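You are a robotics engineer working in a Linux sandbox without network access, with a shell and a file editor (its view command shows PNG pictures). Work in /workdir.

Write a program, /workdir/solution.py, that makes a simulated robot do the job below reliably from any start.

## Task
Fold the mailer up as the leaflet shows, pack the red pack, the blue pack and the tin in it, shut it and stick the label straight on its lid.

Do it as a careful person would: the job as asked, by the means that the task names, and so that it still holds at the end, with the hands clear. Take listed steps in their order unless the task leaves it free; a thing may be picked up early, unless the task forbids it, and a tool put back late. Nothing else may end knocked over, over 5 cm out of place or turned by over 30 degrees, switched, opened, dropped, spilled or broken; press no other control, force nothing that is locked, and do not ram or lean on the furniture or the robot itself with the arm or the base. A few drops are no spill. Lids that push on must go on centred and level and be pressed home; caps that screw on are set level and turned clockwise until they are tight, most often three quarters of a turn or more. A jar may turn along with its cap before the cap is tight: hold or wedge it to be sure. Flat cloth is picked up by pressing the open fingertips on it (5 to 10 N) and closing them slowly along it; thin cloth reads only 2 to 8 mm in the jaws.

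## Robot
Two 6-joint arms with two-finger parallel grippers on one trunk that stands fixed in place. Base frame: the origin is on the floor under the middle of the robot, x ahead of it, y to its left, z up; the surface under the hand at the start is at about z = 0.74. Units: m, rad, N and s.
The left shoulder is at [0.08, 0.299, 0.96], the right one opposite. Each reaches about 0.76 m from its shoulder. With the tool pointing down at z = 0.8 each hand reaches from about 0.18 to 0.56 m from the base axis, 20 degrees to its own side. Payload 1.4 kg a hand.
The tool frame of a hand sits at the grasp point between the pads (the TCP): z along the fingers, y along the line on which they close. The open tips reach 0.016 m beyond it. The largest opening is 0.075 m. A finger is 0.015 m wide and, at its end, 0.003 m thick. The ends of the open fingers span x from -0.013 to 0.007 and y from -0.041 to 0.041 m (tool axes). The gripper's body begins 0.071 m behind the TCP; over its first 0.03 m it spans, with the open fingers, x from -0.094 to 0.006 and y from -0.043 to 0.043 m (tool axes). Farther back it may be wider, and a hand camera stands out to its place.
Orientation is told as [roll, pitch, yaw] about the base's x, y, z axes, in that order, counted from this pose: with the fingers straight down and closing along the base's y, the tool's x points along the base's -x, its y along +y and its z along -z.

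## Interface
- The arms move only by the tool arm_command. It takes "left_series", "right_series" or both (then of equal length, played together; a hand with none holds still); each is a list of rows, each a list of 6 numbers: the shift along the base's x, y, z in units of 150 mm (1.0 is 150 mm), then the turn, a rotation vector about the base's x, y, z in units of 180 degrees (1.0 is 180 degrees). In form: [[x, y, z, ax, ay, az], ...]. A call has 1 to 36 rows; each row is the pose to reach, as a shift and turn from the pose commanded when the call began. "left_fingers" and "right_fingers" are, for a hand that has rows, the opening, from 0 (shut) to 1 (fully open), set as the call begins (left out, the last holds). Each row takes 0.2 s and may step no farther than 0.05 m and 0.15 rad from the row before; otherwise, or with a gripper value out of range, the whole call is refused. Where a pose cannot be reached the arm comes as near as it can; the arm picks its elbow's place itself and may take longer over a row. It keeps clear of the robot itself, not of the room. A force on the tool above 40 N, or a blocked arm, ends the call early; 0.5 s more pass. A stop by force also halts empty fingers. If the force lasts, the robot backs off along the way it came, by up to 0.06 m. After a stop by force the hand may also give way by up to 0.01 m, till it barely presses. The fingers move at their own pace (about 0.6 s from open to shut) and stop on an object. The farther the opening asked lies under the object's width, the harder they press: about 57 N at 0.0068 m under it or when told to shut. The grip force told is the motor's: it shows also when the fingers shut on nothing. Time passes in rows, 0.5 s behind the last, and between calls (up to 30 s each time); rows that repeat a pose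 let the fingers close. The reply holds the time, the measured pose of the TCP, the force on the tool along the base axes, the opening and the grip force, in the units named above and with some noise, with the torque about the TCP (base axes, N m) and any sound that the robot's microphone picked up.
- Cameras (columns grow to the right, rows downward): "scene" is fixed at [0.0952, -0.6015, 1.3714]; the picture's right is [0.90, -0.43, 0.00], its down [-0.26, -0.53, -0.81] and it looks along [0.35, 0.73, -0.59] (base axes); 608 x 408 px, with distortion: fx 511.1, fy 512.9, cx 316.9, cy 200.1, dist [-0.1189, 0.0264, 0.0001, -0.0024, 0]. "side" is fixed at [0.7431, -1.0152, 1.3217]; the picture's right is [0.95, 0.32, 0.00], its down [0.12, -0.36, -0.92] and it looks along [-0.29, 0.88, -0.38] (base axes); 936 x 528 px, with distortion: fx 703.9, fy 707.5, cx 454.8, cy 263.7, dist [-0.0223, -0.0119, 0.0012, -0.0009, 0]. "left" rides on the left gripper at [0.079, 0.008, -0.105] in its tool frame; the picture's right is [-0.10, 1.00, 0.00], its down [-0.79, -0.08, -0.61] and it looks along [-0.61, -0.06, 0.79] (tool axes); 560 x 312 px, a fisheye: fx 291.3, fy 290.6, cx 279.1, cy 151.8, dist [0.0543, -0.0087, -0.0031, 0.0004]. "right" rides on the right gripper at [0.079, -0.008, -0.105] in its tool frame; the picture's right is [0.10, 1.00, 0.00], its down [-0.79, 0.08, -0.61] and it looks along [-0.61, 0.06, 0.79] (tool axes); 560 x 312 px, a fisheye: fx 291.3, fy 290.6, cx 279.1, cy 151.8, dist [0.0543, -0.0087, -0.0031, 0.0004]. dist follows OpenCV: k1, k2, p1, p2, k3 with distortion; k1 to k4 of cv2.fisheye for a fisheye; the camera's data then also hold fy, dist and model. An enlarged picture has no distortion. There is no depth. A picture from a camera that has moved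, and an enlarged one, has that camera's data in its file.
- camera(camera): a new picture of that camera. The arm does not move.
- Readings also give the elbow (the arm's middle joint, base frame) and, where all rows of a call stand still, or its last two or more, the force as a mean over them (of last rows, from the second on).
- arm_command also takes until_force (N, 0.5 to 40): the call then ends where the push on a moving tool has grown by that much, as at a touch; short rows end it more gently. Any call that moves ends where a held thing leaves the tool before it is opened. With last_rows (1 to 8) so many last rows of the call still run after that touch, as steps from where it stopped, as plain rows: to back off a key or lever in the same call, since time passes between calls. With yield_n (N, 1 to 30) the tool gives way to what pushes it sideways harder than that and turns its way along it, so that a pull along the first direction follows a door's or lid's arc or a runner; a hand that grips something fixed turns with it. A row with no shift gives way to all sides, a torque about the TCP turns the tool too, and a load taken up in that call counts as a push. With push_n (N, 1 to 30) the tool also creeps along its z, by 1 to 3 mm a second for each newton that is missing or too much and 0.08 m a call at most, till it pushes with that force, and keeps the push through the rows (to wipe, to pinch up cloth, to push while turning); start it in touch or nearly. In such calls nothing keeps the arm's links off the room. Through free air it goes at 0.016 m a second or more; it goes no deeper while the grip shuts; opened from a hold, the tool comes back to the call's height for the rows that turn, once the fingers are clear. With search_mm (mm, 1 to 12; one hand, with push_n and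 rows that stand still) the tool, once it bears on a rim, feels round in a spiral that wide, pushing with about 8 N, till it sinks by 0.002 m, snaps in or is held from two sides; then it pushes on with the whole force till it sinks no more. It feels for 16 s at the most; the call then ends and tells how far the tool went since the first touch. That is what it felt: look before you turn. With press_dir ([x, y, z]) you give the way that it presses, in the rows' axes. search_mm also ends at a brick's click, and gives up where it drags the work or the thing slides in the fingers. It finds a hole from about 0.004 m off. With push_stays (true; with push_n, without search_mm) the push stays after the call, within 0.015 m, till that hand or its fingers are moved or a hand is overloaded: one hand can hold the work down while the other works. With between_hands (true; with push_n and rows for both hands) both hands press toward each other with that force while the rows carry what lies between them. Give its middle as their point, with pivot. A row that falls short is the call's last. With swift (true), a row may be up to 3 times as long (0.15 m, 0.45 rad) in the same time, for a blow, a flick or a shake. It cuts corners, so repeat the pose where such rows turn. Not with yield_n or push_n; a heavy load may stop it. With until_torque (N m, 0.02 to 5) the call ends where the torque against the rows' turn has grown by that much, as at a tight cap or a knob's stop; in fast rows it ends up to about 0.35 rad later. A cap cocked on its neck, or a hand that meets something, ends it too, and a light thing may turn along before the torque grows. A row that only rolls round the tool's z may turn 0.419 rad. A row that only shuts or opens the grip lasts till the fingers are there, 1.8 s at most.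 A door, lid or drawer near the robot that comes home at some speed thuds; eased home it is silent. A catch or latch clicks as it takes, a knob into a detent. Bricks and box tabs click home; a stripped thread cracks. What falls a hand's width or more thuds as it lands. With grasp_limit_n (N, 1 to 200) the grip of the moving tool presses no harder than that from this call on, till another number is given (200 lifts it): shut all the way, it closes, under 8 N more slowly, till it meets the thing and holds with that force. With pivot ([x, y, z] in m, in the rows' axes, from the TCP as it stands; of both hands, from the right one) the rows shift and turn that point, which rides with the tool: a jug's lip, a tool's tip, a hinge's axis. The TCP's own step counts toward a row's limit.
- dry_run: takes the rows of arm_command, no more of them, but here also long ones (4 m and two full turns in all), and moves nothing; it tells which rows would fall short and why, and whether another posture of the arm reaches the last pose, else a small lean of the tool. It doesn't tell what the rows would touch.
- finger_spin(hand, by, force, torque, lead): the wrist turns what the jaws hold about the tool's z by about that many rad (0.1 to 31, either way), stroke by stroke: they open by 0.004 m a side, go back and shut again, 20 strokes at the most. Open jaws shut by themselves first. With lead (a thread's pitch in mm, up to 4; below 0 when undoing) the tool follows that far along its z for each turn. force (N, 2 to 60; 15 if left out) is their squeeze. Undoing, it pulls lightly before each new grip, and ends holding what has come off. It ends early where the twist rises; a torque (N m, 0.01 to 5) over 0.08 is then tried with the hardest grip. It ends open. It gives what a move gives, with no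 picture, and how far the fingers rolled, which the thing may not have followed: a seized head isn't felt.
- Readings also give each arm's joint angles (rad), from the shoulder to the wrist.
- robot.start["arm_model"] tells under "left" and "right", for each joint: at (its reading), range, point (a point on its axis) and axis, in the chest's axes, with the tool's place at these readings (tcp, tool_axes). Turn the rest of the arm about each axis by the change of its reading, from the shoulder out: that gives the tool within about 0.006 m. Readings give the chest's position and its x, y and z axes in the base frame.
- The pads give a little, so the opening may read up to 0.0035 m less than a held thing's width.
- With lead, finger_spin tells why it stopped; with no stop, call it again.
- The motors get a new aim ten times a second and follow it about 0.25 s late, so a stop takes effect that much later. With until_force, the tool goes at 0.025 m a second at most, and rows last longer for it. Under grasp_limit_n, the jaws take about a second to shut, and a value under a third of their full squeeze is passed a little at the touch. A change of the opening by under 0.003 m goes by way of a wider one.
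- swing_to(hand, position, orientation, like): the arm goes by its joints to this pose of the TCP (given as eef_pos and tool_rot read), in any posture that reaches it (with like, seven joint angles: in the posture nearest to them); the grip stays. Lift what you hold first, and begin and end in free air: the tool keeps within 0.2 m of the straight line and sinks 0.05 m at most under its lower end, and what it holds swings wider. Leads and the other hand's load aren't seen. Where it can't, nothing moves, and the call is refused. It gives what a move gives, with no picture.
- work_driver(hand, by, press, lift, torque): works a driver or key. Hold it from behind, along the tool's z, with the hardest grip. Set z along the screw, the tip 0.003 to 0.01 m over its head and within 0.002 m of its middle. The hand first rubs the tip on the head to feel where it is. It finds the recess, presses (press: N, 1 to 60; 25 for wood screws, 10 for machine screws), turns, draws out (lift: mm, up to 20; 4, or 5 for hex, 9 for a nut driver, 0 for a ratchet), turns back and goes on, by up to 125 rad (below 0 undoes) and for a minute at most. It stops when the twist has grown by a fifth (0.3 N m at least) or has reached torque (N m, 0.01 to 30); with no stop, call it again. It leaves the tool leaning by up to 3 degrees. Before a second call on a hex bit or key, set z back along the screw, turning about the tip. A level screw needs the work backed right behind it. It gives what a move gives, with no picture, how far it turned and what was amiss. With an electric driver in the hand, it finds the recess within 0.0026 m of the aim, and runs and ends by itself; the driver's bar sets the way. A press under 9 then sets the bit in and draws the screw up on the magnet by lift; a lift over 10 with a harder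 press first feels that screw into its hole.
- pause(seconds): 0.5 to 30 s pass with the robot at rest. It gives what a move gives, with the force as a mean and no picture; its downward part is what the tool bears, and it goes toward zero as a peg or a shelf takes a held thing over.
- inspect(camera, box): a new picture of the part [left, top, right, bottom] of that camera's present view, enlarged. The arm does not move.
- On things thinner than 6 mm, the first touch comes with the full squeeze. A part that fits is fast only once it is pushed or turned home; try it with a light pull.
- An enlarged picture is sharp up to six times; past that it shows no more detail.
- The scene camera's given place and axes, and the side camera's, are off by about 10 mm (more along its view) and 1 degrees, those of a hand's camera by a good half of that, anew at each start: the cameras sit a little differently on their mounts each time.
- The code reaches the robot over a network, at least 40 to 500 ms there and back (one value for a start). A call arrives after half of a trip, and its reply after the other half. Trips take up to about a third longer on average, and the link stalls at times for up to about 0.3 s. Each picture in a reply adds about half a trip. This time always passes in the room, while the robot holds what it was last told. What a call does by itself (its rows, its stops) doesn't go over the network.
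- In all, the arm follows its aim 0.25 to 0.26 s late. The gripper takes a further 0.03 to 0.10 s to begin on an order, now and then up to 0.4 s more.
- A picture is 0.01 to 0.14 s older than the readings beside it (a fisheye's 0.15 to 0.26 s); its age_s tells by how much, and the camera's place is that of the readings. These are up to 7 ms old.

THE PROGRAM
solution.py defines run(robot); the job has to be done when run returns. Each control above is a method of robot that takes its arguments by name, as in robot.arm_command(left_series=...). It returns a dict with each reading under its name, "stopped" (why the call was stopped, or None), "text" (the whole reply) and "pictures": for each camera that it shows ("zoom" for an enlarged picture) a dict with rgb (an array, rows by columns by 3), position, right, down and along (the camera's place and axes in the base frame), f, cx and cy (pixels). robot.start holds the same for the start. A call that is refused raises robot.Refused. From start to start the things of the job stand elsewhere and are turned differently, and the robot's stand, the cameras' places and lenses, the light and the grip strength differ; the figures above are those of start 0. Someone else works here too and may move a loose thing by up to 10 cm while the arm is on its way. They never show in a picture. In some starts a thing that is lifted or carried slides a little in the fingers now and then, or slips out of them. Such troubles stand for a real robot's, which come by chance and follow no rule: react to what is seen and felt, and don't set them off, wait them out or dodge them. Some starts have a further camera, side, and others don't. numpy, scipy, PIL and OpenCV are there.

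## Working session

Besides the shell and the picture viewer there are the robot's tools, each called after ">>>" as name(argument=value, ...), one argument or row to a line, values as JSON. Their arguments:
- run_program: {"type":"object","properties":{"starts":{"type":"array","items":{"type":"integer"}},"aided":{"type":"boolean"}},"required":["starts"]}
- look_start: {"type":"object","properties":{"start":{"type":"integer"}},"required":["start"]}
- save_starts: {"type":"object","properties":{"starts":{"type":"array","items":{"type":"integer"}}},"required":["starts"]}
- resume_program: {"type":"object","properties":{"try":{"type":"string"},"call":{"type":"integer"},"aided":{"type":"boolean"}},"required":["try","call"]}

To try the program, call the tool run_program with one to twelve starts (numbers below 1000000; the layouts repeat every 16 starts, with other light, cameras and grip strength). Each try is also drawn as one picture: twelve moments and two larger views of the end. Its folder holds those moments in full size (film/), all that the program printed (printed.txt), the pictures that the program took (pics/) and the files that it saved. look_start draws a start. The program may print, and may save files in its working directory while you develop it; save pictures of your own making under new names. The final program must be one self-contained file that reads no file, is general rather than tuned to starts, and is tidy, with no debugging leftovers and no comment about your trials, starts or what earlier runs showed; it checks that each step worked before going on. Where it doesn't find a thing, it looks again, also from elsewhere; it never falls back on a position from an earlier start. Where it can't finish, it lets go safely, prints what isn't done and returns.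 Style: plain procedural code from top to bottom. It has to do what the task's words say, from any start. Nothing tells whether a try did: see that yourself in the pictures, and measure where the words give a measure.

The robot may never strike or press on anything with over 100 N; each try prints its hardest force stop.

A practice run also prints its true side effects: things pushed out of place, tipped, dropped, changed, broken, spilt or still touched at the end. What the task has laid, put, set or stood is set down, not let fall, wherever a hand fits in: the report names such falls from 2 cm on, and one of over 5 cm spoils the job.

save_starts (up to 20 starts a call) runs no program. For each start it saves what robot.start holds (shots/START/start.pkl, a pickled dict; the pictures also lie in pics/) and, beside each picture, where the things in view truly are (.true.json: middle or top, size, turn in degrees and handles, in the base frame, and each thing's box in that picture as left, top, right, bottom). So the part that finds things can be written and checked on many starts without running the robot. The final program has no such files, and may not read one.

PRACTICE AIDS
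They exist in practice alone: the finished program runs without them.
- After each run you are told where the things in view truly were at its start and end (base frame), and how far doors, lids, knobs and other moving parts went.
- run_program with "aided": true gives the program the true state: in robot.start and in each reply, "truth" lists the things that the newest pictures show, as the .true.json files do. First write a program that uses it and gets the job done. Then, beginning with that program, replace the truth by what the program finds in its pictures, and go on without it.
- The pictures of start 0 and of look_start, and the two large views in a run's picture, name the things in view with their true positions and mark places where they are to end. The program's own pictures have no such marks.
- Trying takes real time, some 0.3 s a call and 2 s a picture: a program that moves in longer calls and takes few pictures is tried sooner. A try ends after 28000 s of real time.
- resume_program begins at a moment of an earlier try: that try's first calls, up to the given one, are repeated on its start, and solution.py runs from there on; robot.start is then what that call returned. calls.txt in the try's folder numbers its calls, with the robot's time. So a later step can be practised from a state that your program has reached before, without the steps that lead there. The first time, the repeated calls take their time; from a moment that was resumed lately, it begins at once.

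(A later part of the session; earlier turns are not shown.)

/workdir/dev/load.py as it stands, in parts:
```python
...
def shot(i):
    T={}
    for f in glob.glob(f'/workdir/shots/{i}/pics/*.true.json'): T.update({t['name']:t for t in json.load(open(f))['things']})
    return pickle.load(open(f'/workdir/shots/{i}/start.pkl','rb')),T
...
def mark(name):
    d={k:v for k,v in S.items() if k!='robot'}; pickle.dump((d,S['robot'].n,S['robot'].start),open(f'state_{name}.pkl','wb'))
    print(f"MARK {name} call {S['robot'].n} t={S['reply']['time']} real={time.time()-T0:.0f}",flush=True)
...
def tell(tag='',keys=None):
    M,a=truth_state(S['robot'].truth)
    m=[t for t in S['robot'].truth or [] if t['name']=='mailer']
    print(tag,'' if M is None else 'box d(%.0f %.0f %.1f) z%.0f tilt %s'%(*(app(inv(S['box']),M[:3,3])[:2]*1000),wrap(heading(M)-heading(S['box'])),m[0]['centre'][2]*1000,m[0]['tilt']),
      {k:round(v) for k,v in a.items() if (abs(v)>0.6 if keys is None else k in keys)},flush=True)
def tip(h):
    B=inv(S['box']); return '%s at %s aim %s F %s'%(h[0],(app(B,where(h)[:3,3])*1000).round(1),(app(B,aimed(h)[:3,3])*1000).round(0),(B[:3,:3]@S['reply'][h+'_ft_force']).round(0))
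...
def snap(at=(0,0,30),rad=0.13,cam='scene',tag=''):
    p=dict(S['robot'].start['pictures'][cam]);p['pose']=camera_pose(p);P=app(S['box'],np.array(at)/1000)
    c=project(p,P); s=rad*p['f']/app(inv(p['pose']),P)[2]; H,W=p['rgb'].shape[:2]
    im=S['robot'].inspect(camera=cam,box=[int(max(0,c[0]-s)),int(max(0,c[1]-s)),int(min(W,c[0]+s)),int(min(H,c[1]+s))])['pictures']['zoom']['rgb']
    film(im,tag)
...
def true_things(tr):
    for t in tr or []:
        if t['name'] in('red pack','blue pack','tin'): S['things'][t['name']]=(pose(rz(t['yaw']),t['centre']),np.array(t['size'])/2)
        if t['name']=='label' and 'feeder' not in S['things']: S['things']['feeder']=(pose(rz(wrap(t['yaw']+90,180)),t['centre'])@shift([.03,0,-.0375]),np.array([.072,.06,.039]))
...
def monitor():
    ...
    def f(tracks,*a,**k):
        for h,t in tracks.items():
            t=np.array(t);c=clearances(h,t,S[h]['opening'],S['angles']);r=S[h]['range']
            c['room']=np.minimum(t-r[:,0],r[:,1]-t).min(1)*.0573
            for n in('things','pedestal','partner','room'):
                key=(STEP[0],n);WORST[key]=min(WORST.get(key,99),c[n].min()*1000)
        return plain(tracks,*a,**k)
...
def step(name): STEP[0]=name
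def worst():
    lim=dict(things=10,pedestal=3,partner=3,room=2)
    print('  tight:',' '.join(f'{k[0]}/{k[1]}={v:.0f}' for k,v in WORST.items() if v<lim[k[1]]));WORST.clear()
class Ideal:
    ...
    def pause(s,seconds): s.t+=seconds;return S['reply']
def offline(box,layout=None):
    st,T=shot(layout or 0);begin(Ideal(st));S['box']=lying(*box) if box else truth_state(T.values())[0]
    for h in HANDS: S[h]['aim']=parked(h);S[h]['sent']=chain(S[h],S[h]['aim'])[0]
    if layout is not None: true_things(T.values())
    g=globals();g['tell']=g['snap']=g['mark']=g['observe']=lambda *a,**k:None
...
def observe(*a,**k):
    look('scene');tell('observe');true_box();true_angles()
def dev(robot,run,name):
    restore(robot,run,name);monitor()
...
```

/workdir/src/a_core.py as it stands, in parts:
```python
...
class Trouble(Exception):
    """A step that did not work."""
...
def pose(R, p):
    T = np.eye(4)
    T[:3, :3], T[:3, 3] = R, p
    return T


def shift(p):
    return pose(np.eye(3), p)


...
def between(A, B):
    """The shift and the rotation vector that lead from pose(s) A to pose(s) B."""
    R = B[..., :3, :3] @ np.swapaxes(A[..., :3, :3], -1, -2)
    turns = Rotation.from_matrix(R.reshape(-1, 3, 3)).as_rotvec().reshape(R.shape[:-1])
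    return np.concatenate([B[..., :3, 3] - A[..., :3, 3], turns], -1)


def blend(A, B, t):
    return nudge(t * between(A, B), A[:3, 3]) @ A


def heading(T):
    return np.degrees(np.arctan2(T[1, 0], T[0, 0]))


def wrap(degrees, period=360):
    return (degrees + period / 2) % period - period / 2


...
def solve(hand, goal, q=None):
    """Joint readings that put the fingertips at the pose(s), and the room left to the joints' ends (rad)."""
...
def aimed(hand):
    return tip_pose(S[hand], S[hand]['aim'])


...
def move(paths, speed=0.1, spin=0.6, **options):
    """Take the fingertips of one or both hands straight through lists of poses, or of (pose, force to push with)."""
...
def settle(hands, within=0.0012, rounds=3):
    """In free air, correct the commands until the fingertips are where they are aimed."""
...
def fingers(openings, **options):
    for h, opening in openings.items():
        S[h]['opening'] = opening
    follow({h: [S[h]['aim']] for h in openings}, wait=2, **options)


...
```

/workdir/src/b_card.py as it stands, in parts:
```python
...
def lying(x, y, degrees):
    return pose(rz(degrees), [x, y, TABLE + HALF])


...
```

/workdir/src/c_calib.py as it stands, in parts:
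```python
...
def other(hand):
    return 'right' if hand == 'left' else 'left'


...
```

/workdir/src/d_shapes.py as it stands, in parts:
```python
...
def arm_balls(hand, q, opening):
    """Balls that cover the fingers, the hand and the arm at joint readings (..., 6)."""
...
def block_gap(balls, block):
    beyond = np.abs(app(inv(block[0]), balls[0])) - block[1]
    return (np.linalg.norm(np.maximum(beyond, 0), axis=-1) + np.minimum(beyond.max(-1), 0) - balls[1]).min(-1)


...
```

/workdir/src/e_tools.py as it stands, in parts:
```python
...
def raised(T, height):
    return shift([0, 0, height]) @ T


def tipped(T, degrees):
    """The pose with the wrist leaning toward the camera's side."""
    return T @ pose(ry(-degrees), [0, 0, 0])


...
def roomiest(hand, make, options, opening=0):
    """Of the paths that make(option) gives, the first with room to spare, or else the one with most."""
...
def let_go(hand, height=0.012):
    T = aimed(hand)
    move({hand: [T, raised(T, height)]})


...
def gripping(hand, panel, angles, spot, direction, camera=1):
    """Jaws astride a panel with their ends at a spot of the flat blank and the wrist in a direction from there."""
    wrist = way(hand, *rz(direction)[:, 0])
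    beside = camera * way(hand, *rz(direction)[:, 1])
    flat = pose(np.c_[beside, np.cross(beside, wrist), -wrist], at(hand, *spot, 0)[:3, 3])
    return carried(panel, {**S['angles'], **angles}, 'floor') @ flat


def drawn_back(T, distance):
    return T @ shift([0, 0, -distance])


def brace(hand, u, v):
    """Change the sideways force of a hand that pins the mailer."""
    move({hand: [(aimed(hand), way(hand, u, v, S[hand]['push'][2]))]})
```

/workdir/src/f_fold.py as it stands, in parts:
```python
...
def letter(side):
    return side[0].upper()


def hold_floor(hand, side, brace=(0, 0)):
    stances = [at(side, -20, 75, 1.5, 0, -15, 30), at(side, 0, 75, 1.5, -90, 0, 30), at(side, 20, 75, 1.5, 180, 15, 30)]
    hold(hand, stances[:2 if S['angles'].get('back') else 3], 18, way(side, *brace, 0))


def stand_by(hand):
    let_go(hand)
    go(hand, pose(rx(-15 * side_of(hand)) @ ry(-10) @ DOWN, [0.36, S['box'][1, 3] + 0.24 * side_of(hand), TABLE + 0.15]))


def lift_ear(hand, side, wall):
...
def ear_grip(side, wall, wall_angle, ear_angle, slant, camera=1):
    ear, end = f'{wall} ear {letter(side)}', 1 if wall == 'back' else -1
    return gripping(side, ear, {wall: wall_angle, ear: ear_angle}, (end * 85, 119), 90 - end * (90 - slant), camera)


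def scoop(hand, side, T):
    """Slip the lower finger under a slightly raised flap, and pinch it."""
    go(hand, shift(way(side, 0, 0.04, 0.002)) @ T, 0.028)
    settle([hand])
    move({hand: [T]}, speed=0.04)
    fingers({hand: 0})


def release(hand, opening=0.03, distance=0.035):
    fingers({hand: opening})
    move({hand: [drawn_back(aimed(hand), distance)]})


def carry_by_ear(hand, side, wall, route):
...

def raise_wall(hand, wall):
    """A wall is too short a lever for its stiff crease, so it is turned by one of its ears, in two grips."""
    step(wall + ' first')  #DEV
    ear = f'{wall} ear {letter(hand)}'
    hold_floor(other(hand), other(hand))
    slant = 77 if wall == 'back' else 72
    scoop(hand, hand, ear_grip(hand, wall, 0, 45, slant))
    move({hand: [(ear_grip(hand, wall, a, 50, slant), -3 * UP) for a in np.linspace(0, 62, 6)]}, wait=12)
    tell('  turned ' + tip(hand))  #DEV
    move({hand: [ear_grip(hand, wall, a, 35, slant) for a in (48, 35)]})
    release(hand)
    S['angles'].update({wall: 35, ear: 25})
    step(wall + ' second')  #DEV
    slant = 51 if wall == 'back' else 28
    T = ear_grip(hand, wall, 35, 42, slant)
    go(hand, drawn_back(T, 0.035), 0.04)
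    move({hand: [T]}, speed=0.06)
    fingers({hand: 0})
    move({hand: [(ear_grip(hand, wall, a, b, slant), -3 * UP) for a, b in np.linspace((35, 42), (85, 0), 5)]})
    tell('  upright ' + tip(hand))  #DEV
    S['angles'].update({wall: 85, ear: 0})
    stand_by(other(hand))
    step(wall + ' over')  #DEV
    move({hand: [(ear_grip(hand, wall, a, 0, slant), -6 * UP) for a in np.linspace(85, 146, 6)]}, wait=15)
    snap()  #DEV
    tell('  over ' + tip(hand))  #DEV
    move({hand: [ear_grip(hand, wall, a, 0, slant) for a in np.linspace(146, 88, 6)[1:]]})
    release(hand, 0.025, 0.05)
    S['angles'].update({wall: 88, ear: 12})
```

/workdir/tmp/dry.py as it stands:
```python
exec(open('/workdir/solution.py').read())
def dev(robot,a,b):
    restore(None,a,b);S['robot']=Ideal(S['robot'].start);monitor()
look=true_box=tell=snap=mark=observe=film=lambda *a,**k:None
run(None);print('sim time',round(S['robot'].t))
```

View /workdir/tmp/film0.jpg

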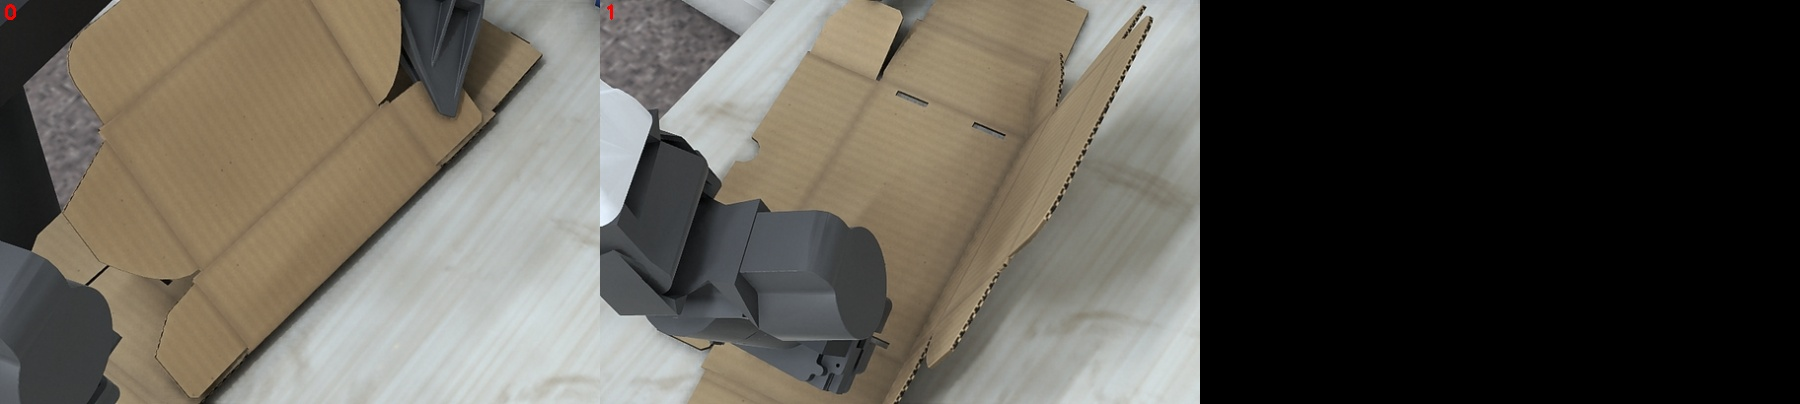

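```bash
cd /workdir && cp src/f_fold.py bak/f_fold_twogrip.py && python3 - <<'E'
s=open('src/f_fold.py').read()
s=s[:s.index("def raise_wall(")]+'''def wall_grip(side, wall, angle):
    end = 1 if wall == 'back' else -1
    return gripping(side, wall, {wall: angle}, (end * 89, 118), 90 - end * 42, end)


def raise_wall(hand, wall, route):
    """A wall is too short a lever for its stiff crease, so it is turned by its ears, first one and then the other."""
    step(wall + ' first')  #DEV
    ear, second = f'{wall} ear {letter(hand)}', other(hand)
    scoop(hand, hand, ear_grip(hand, wall, 0, 45, 77))
    brace(second, 0, 0)
    move({hand: [(ear_grip(hand, wall, a, 45, 77), -3 * UP) for a in np.linspace(0, 62, 6)]})
    tell('  turned ' + tip(hand))  #DEV
    S['angles'].update({wall: 62, ear: 45})
    step(wall + ' second')  #DEV
    let_go(second)
    T = wall_grip(second, wall, 62)
    go(second, shift(way(second, 0, 0.035, 0.01)) @ T, 0.03)
    settle([second], 0.002, 1)
    move({second: [T]}, speed=0.05)
    fingers({second: 0})
    tell('  taken ' + tip(second))  #DEV
    release(hand)
    stand_by(hand)
    step(wall + ' over')  #DEV
    for part in np.linspace(62, 150, 9)[1:].reshape(4, 2):
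        move({second: [(wall_grip(second, wall, a), -5 * UP) for a in part]})
        tell('  over ' + tip(second))  #DEV
    snap()  #DEV
    S['reply'] = S['robot'].pause(seconds=5)
    move({second: [wall_grip(second, wall, a) for a in np.linspace(150, 88, 6)[1:]]})
    S['angles'].update({wall: 88, ear: 15})
    step(wall + ' carry')  #DEV
    move({second: [place @ inv(S['box']) @ aimed(second) for place in route]}, speed=0.06)
    S['box'] = route[-1]
    release(second, 0.03, 0.045)
'''
s=s.replace("def stand_by(hand):\n    let_go(hand)\n","def stand_by(hand):\n")
open('src/f_fold.py','w').write(s)
E
cat > tmp/ear2.py <<'E'
exec(open('/workdir/dev/load.py').read())
offline((.39,.04,0))
def test(h,T):
    q,r=solve(h,T);bl=arm_balls(h,q,.03);n=(bl[0][:,56:-10],bl[1][56:-10]);pd=block_gap(n,PEDESTAL)-.015
    R=S[h]['range'];j=np.minimum(q-R[:,0],R[:,1]-q).argmin(1)
    return ''.join(str(k+1) if a<0.02 else 'p' if b<0 else '.' for k,a,b in zip(j,r,pd))
print('cols yaw -25 -17 -10 -3 5 12')
for x in(.32,.36,.40,.44):
  for y in(-.12,-.04,.04,.12):
    l=''
    for a in(-25,-17,-10,-3,5,12):
        S['box']=lying(x,y,a)
        l+=' '.join(test('left',[ear_grip('left',w,b,45,77) for b in(0,62)])+test('right',[wall_grip('right',w,b) for b in(62,140,150)]) for w in('back','front'))+' | '
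    print('%.2f %5.2f'%(x,y),l)
E
python3 tmp/ear2.py
```

```text
cols yaw -25 -17 -10 -3 5 12
0.32 -0.12 4..41 .41.. | 4..44 ..4.. | ...44 p.3.. | ...p4 p.3.4 | ....p p.6.4 | ..466 p.644 | 
0.32 -0.04 4..44 .43.. | 4..44 ..4.. | ...44 p.4.. | ...44 p.3.. | ...p4 p.3.4 | ....4 p..44 | 
0.32  0.04 4..44 .4p.. | 4..44 ..p.. | ...44 p.3.. | ...44 p.3.. | ...p4 p.p.. | ....4 3...4 | 
0.32  0.12 4..pp .4p.. | 4..p4 .4p.. | ...p4 p.p.. | ...p4 p.p.. | ...p4 p.p.. | ....4 p...4 | 
0.36 -0.12 4..44 .44.. | 4..44 .43.. | 4..p4 ..3.4 | ...p4 p...4 | ..4.. p.644 | ..466 p.644 | 
0.36 -0.04 4..44 .43.. | 4..44 .43.. | 4..44 ..3.. | ...p4 p.3.4 | ....4 p..44 | ..4.. p..44 | 
0.36  0.04 4..44 .4p.. | 4..44 .4p.. | 4..44 ..p.. | ...p4 p.p.. | ....4 p...4 | ..4.. p..44 | 
0.36  0.12 4..pp .4p.. | 4..p4 .4p.. | 4..p4 .4p.. | ...p4 p.... | ....4 p...4 | ..4.. p..44 | 
0.40 -0.12 4..44 .43.. | 4..44 .43.. | 4...4 .4..4 | 4.4.. ...44 | ..4.. ..644 | ..466 p.644 | 
0.40 -0.04 4..44 .43.. | 4..44 .43.. | 4..p4 .4... | 4...4 ....4 | ..4.. ...44 | ..4.. p..44 | 
0.40  0.04 4..p4 .4p.. | 4..p4 .4p.. | 4...4 .4... | 4...4 ....4 | ..4.. ...44 | ..4.. p..44 | 
0.40  0.12 4..pp .4p.. | 4..pp .4p.. | 4...p .4... | 4.... .4... | ..4.. ...44 | ..4.. p..44 | 
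0.44 -0.12 4..44 .43.. | 4...4 .4..4 | 4.4.4 .4.44 | 4.4.. ...44 | 4.4.. ...44 | ..466 ..644 | 
0.44 -0.04 4..44 .4p.. | 4...4 .4... | 4...4 .4..4 | 4.4.. .4.44 | 4.4.. ...44 | ..4.. ...44 | 
0.44  0.04 4..p4 .4... | 4...4 .4... | 4...4 .4... | 4.4.. .4..4 | 4.4.. ...44 | ..4.. ...44 | 
0.44  0.12 4...p .4... | 4.... .4... | 4.... .4... | 4.4.. .4..4 | 4.4.. .4.44 | ..4.. ...44 | 
```

```bash
cd /workdir && cat > solution.py <<'E'
exec(open('/workdir/dev/load.py').read())
def to(*g): return [blend(S['box'],lying(*g),t) for t in(.33,.66,1)]
def run(robot):
    dev(robot,'007_start12','cal');true_things(shot(12)[1].values());S['angles']={}
    try:
        observe();lift_ear('left','left','back');carry_by_ear('left','left','back',to(.385,.07,1));observe();mark('placed')
        hold_floor('right','right');raise_wall('left','back',to(.39,.06,-5));observe();mark('back')
        lift_ear('left','left','front')
        raise_wall('left','front',to(.37,.06,-3));observe();snap();mark('front')
    except Trouble as e: print('TROUBLE',e);snap()
    worst()
E
python3 tmp/dry.py; python3 - <<'E'
exec(open('/workdir/dev/load.py').read())
offline(None,12);P,h=S['things']['feeder'];print(app(P,[[a*h[0],b*h[1],0] for a in(-1,1) for b in(-1,1)]).round(3)*1000)
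E
```

```text
TROUBLE the right hand cannot reach [ 0.41 -0.05  0.76]
  tight: back carry/things=10 back first/things=9 back first/room=1 back second/things=-42 back over/things=-28
sim time 69
[[ 511. -313.  778.]
 [ 442. -215.  778.]
 [ 629. -231.  778.]
 [ 560. -132.  778.]]
```

```bash
cd /workdir && cat > src/e_wares.py <<'E'
# ---------------------------------------------------------------- picking and placing

def grasps(name, along, lean):
    """Fingertip poses on a thing, in the thing's frame."""
    half = S['things'][name][1]
    return [pose(rz(yaw), [0, 0, 0]) @ tipped(pose(DOWN, [along, 0, 0.007 - half[2]]), lean)
            for yaw in ((0, -45, 45, -90) if name == 'tin' else (0, 180))]


def pick(name, along=0.0, lean=15):
    """Pick a thing up with the left hand, and return the grasp."""
    for _ in range(6):
        place, half = S['things'][name]
        T = roomiest('left', lambda G: [place @ G], grasps(name, along, lean), 0.075)[0]
        go('left', drawn_back(T, 0.05), 0.075)
        locate(name)
        change = between(place, S['things'][name][0])
        if np.linalg.norm(change[:3]) > 0.02 or abs(change[5]) > 0.4:
            continue
        grasp = inv(place) @ T
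        T = S['things'][name][0] @ grasp
        move({'left': [raised(T, 0.025), T]}, speed=0.07)
        settle(['left'], 0.002, 1)
        fingers({'left': 0}, grasp_limit_n=30)
        move({'left': [raised(T, 0.04)]})
        if holds(name):
            S['left']['load'] = np.c_[app(shift(TIP) @ inv(grasp), [[x, 0, 0.01] for x in (-0.022, 0.022)]), [0.025] * 2]
            del S['things'][name]
            return grasp
        fingers({'left': 0.075}, grasp_limit_n=200)
    raise Trouble(f'the {name} could not be picked up')


def holds(name):
    return abs(S['reply']['left_width'] - (0.05 if name == 'tin' else 0.043)) < 0.006


def put_aside(name, place):
    step('aside')  #DEV
    half, grasp = S['things'][name][1], pick(name)
    T = roomiest('left', lambda yaw: [place @ pose(rz(yaw), [0, 0, 0]) @ grasp], (0, 180))[0]
    go('left', raised(T, 0.035))
    move({'left': [(T, -UP)]}, speed=0.06)
    fingers({'left': 0.065}, grasp_limit_n=200)
    S['left']['load'], S['things'][name] = np.zeros((0, 4)), (place, half)
    move({'left': [raised(T, 0.035)]})
E
cat >> dev/load.py <<'E'
def locate(name):
    if isinstance(S['robot'],Ideal): return
    old=S['things'][name][0];look('left');true_things([t for t in S['robot'].truth if t['name']==name]);P,h=S['things'][name]
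    if P is not old: P=S['gauge']@P;S['things'][name]=(pose(rz(heading(old)+(0 if name=='tin' else wrap(heading(P)-heading(old),180))),P[:3,3]),h)
E
cat > solution.py <<'E'
exec(open('/workdir/dev/load.py').read())
def to(*g): return [blend(S['box'],lying(*g),t) for t in(.33,.66,1)]
def run(robot):
    dev(robot,'007_start12','cal');true_things(shot(12)[1].values());S['angles']={};S['things']['tin'][0][:3,:3]=np.eye(3)
    try:
        observe()
        for n,p in(('tin',(.62,.39)),('blue pack',(.53,.45)),('red pack',(.34,.48))): put_aside(n,shift([*p,TABLE+S['things'][n][1][2]]))
        lift_ear('left','left','back');carry_by_ear('left','left','back',to(.385,.15,1));observe();mark('placed')
        hold_floor('right','right');raise_wall('left','back',to(.39,.13,-3));observe();mark('back')
        lift_ear('left','left','front')
        raise_wall('left','front',to(.37,.12,-3));observe();snap();mark('front')
    except Trouble as e: print('TROUBLE',e);snap()
    worst()
E
python3 tmp/dry.py
```

```text
TROUBLE the tin could not be picked up
  tight: aside/things=-12
sim time 42
```

```bash
cd /workdir && sed -i 's/^run(None)/holds=lambda n:True\nrun(None)/' tmp/dry.py; python3 tmp/dry.py
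```

```text
   roomiest aside -179
TROUBLE the left hand cannot reach [0.62 0.39 0.78]
  tight: aside/things=-12
sim time 7
```

```bash
cd /workdir && python3 - <<'E'
s=open('src/e_wares.py').read()
s=s.replace("def grasps(name, along, lean):","def grasps(name, along, leans):").replace("            for yaw in ((0, -45, 45, -90) if name == 'tin' else (0, 180))]","            for lean in leans for yaw in ((0, -45, 45, -90) if name == 'tin' else (0, 180))]")
s=s.replace("def pick(name, along=0.0, lean=15):","def pick(name, along=0.0, leans=(25, 35, 42)):").replace("grasps(name, along, lean), 0.075","grasps(name, along, leans), 0.075")
open('src/e_wares.py','w').write(s)
E
sed -i 's/(.62,.39)/(.60,.38)/; s/(.53,.45)/(.51,.46)/' solution.py; python3 tmp/dry.py
```

```text
TROUBLE the left hand cannot reach [0.47 0.3  0.76]
  tight: aside/things=-14
sim time 84
```

```bash
cd /workdir && cat > tmp/ear2.py <<'E'
exec(open('/workdir/dev/load.py').read())
offline((.39,.04,0))
def test(h,T):
    q,r=solve(h,T);bl=arm_balls(h,q,.03);n=(bl[0][:,56:-10],bl[1][56:-10]);pd=block_gap(n,PEDESTAL)-.012
    return min(np.degrees(r.min()),pd.min()*700)
def c(v): return '  .' if v<0 else '%3d'%v
print('backA backB frontA frontB; cols yaw -15 -10 -5 0 5 10 15')
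for x in(.32,.35,.38,.41,.44):
  for y in(.0,.1,.2):
    l=''
    for a in(-15,-10,-5,0,5,10,15):
        S['box']=lying(x,y,a);o=shift(way('left',0,.035,0))
        for w in('back','front'):
            l+=c(max(min(test('left',[o@ear_grip('left',w,0,45,s),ear_grip('left',w,139-s,45,s)]),test('right',[wall_grip('right',w,139-s)])) for s in(74,80,86)))+c(test('right',[wall_grip('right',w,b) for b in(135,148)]))
        l+=' |'
    print('%.2f %5.2f'%(x,y),l)
E
python3 tmp/ear2.py
```

```text
backA backB frontA frontB; cols yaw -15 -10 -5 0 5 10 15
0.32  0.00  25  .  . 21 | 31  .  . 24 | 27  .  . 20 | 21  .  . 11 | 17  .  .  2 | 12  .  .  . |  7  1  .  . |
0.32  0.10  13  .  . 19 | 21  .  . 18 | 28  .  . 19 | 23  .  . 21 | 17  .  . 12 | 11  .  .  . |  6  2  .  . |
0.32  0.20   .  .  . 25 |  4  .  . 21 | 10  .  . 19 | 16  .  . 18 | 13  .  . 19 | 10  0  .  . |  . 12  .  . |
0.35  0.00  15  .  . 22 | 27  .  . 24 | 23  .  . 13 | 20  .  .  3 | 19  .  .  . |  8  0  .  . |  . 11  .  . |
0.35  0.10   1  .  . 18 | 13  .  . 18 | 22  .  . 20 | 19  .  . 17 | 17  .  .  1 | 15  3  .  . |  .  9  .  . |
0.35  0.20   .  .  . 23 |  .  .  . 20 |  2  .  . 19 |  5  .  . 18 |  .  6  .  9 |  . 15  .  . |  . 19  .  . |
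0.38  0.00   .  .  . 22 | 14  .  2 17 | 12  .  6  5 |  9  .  3  . | 10  0  .  . |  .  9  .  . |  . 19  .  . |
0.38  0.10   .  .  . 18 |  .  .  . 19 | 13  .  2 20 |  9  1  3  6 |  6  4  .  . |  .  9  .  . |  . 15  .  . |
0.38  0.20   .  .  . 22 |  .  .  . 19 |  .  2  . 18 |  . 13  . 16 |  . 17  .  . |  . 20  .  . |  . 24  .  . |
0.41  0.00   .  .  . 22 |  .  .  .  9 |  .  .  3  . |  .  0 13  . |  .  8 12  . |  . 17  6  . |  . 23  .  . |
0.41  0.10   .  .  . 18 |  .  2  . 19 |  .  4  . 13 |  .  7  2  . |  . 11  8  . |  . 16  6  . |  . 22  .  . |
0.41  0.20   .  0  . 21 |  . 10  . 19 |  . 18  . 18 |  . 19  .  . |  . 22  .  . |  . 25  .  . |  . 29  .  . |
0.44  0.00   .  .  . 15 |  .  .  .  0 |  .  2  .  . |  .  8  4  . |  . 15 16  . |  . 24 24  . |  . 22 16  . |
0.44  0.10   .  6  . 18 |  .  7  . 19 |  .  9  .  . |  . 12  .  . |  . 17  3  . |  . 22 12  . |  . 28 16  . |
0.44  0.20   . 18  . 20 |  . 22  . 19 |  . 22  .  . |  . 24  .  . |  . 26  .  . |  . 29  .  . |  . 34  2  . |
```

```bash
cd /workdir && cat > tmp/ear2.py <<'E'
exec(open('/workdir/dev/load.py').read())
offline((.39,.04,0))
def test(h,T):
    q,r=solve(h,T);bl=arm_balls(h,q,.03);n=(bl[0][:,56:-10],bl[1][56:-10]);pd=block_gap(n,PEDESTAL)-.012
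    return min(np.degrees(r.min()),pd.min()*700)
def c(v): return '  .' if v<0 else '%3d'%v
def wg(w,a,e,s):
    end=1 if w=='back' else -1
    return gripping('right',w+' ear R',{w:a,w+' ear R':e},(end*89,118),90-end*(90-s),end)
print('per wall: (e0,s48) (e-15,48) (e-15,56) [75deg] [125deg]')
for b in[(.32,0,-5),(.35,.0,0),(.35,.1,0),(.35,.1,5),(.33,.2,2),(.38,.1,10),(.41,0,5),(.41,.1,7),(.44,.0,10),(.44,.1,12),(.39,.1,-5),(.41,.1,-10)]:
    S['box']=lying(*b);print(b,' | '.join(''.join(c(test('right',[wg(w,a,e,s) for a in A])) for A,e,s in(((135,148),0,48),((135,148),-15,48),((135,148),-15,56),((75,),0,48),((125,),0,48))) for w in('back','front')))
E
python3 tmp/ear2.py
```

```text
per wall: (e0,s48) (e-15,48) (e-15,56) [75deg] [125deg]
(0.32, 0, -5)   .  .  . 38  4 |  20 32 27  . 32
(0.35, 0.0, 0)   .  0 11 38 21 |   3 25 29 12 34
(0.35, 0.1, 0)   .  4 12 39 31 |  17 29 26 22 31
(0.35, 0.1, 5)   . 16 26 38 34 |   1 27 27 26 31
(0.33, 0.2, 2)   .  3 10 42 31 |  18 29 28 18 32
(0.38, 0.1, 10)   9 24 20 28 46 |   .  1 19 36 22
(0.41, 0, 5)   8 15  9 22 36 |   .  .  9 32 14
(0.41, 0.1, 7)  13 25 22 19 48 |   .  . 18 40 20
(0.44, 0.0, 10)  24  7  0  . 29 |   .  .  . 29  .
(0.44, 0.1, 12)  24 19 14  . 41 |   .  .  . 45  .
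(0.39, 0.1, -5)   0 17 22 40 35 |  21 29 26 27 31
(0.41, 0.1, -10)   2 19 22 41 37 |  19 29 27 29 32
```

```bash
cd /workdir && python3 - <<'E'
s=open('src/f_fold.py').read()
s=s.replace("""    end = 1 if wall == 'back' else -1
    return gripping(side, wall, {wall: angle}, (end * 89, 118), 90 - end * 42, end)""","""    ear, end = f'{wall} ear {letter(side)}', 1 if wall == 'back' else -1
    angles = {wall: angle, ear: np.interp(angle, [95, 150], [0, -18])}
    return gripping(side, ear, angles, (end * 88, 119), 90 - end * 34, end)""")
s=s.replace("62, 150, 9)[1:].reshape(4, 2)","62, 155, 9)[1:].reshape(2, 4)").replace("linspace(150, 88","linspace(155, 88")
open('src/f_fold.py','w').write(s)
E
sed -i 's/to(.385,.15,1)/to(.35,.15,2)/; s/to(.39,.13,-3)/to(.41,.11,6)/' solution.py; python3 tmp/dry.py
```

```text
  tight: aside/things=-14 back carry/things=-32 back first/room=1 back over/pedestal=2 front pry/things=-24 front first/pedestal=-1 front second/room=0 front over/things=-10
sim time 194
```

```bash
cd /workdir && sed -i 's/key=(STEP\[0\],n)/key=(STEP[0]+" "+h[0],n)/' dev/load.py; python3 tmp/dry.py
```

```text
  tight: aside l/things=-14 back carry r/things=-32 back first l/room=1 back over r/pedestal=2 front pry r/things=-24 front first l/pedestal=-1 front second l/room=0 front over r/things=-10
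sim time 194
```

```bash
cd /workdir && python3 - <<'E'
s=open('dev/load.py').read()
s=s.replace("            for n in('things','pedestal','partner','room'):\n","            bl=arm_balls(h,t,S[h]['opening']);bl=(bl[0][:,:-10],bl[1][:-10]);del c['things'],c['mailer'],c['table']\n            c.update({n:block_gap(bl,b) for n,b in dict(S['things'],mast=MAST).items() if STEP[0] not in('aside','pack')})\n            for n in c:\n").replace("if v<lim[k[1]]","if v<lim.get(k[1],8)")
open('dev/load.py','w').write(s)
E
python3 tmp/dry.py
```

```text
  tight: back carry r/feeder=-32 back first l/room=1 back over r/pedestal=2 front pry r/feeder=-24 front first l/pedestal=-1 front second l/room=0 front over r/feeder=-10
sim time 194
```

```bash
cd /workdir && cat > tmp/d2.py <<'E'
exec(open('/workdir/tmp/dry.py').read().split('run(None)')[0])
_m=move
def move(p,*a,**k):
    _m(p,*a,**k)
    if 'right' in p and STEP[0] in('back carry','back pry'): print(STEP[0],aimed('right')[:3,3],np.degrees(S['right']['aim']).round(),{k:round(v) for k,v in WORST.items() if k[1]=='feeder' and v<30})
run(None)
E
python3 tmp/d2.py | cut -c1-200
```

```text
back pry [ 0.35 -0.04  0.75] [ 29.  36. 120.  -0.  64.  20.] {}
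back pry [ 0.35 -0.04  0.75] [ 29.  36. 120.  -0.  64.  20.] {}
back carry [ 0.35 -0.04  0.79] [ 29.  29. 119.   8.  64.  20.] {}
back carry [0.33 0.07 0.75] [ 47.  40. 114.  -7.  79.  49.] {}
back carry [0.33 0.07 0.75] [ 47.  40. 114.  -7.  79.  49.] {}
back carry [ 0.48 -0.    0.77] [ 22.  53.  83.  22.  35. -66.] {('back carry r', 'feeder'): -9, ('back second r', 'feeder'): 28}
back carry [ 0.48 -0.04  0.8 ] [ 18.  50.  82.  33.  34. -73.] {('back carry r', 'feeder'): -32, ('back second r', 'feeder'): 28}
  tight: back carry r/feeder=-32 back first l/room=1 back over r/pedestal=2 front pry r/feeder=-24 front first l/pedestal=-1 front second l/room=0 front over r/feeder=-10
```

```bash
cd /workdir; ls; ls src dev tmp | head -100; wc -l src/*.py dev/*.py solution.py
```

```text
bak
dev
last
pics
runs
shots
solution.py
src
start0
tmp
dev:
__pycache__
base.py
card.py
load.py
opt.py

src:
a_core.py
b_card.py
c_calib.py
d_shapes.py
e_tools.py
e_wares.py
f_fold.py

tmp:
D12.pkl
a.jpg
a.png
b.png
d2.py
dry.pkl
dry.py
e3.py
ear.py
ear2.py
film0.jpg
geo.py
k.py
k2.py
o1.py
ortho.png
ortho.py
plans.jpg
plans.py
s.py
scenes0.png
scenes1.png
stiff.pkl
t.py
v.py
  334 src/a_core.py
  123 src/b_card.py
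  128 src/c_calib.py
   64 src/d_shapes.py
  167 src/e_tools.py
   46 src/e_wares.py
   94 src/f_fold.py
  111 dev/base.py
   83 dev/card.py
  129 dev/load.py
   36 dev/opt.py
   13 solution.py
 1328 total
```

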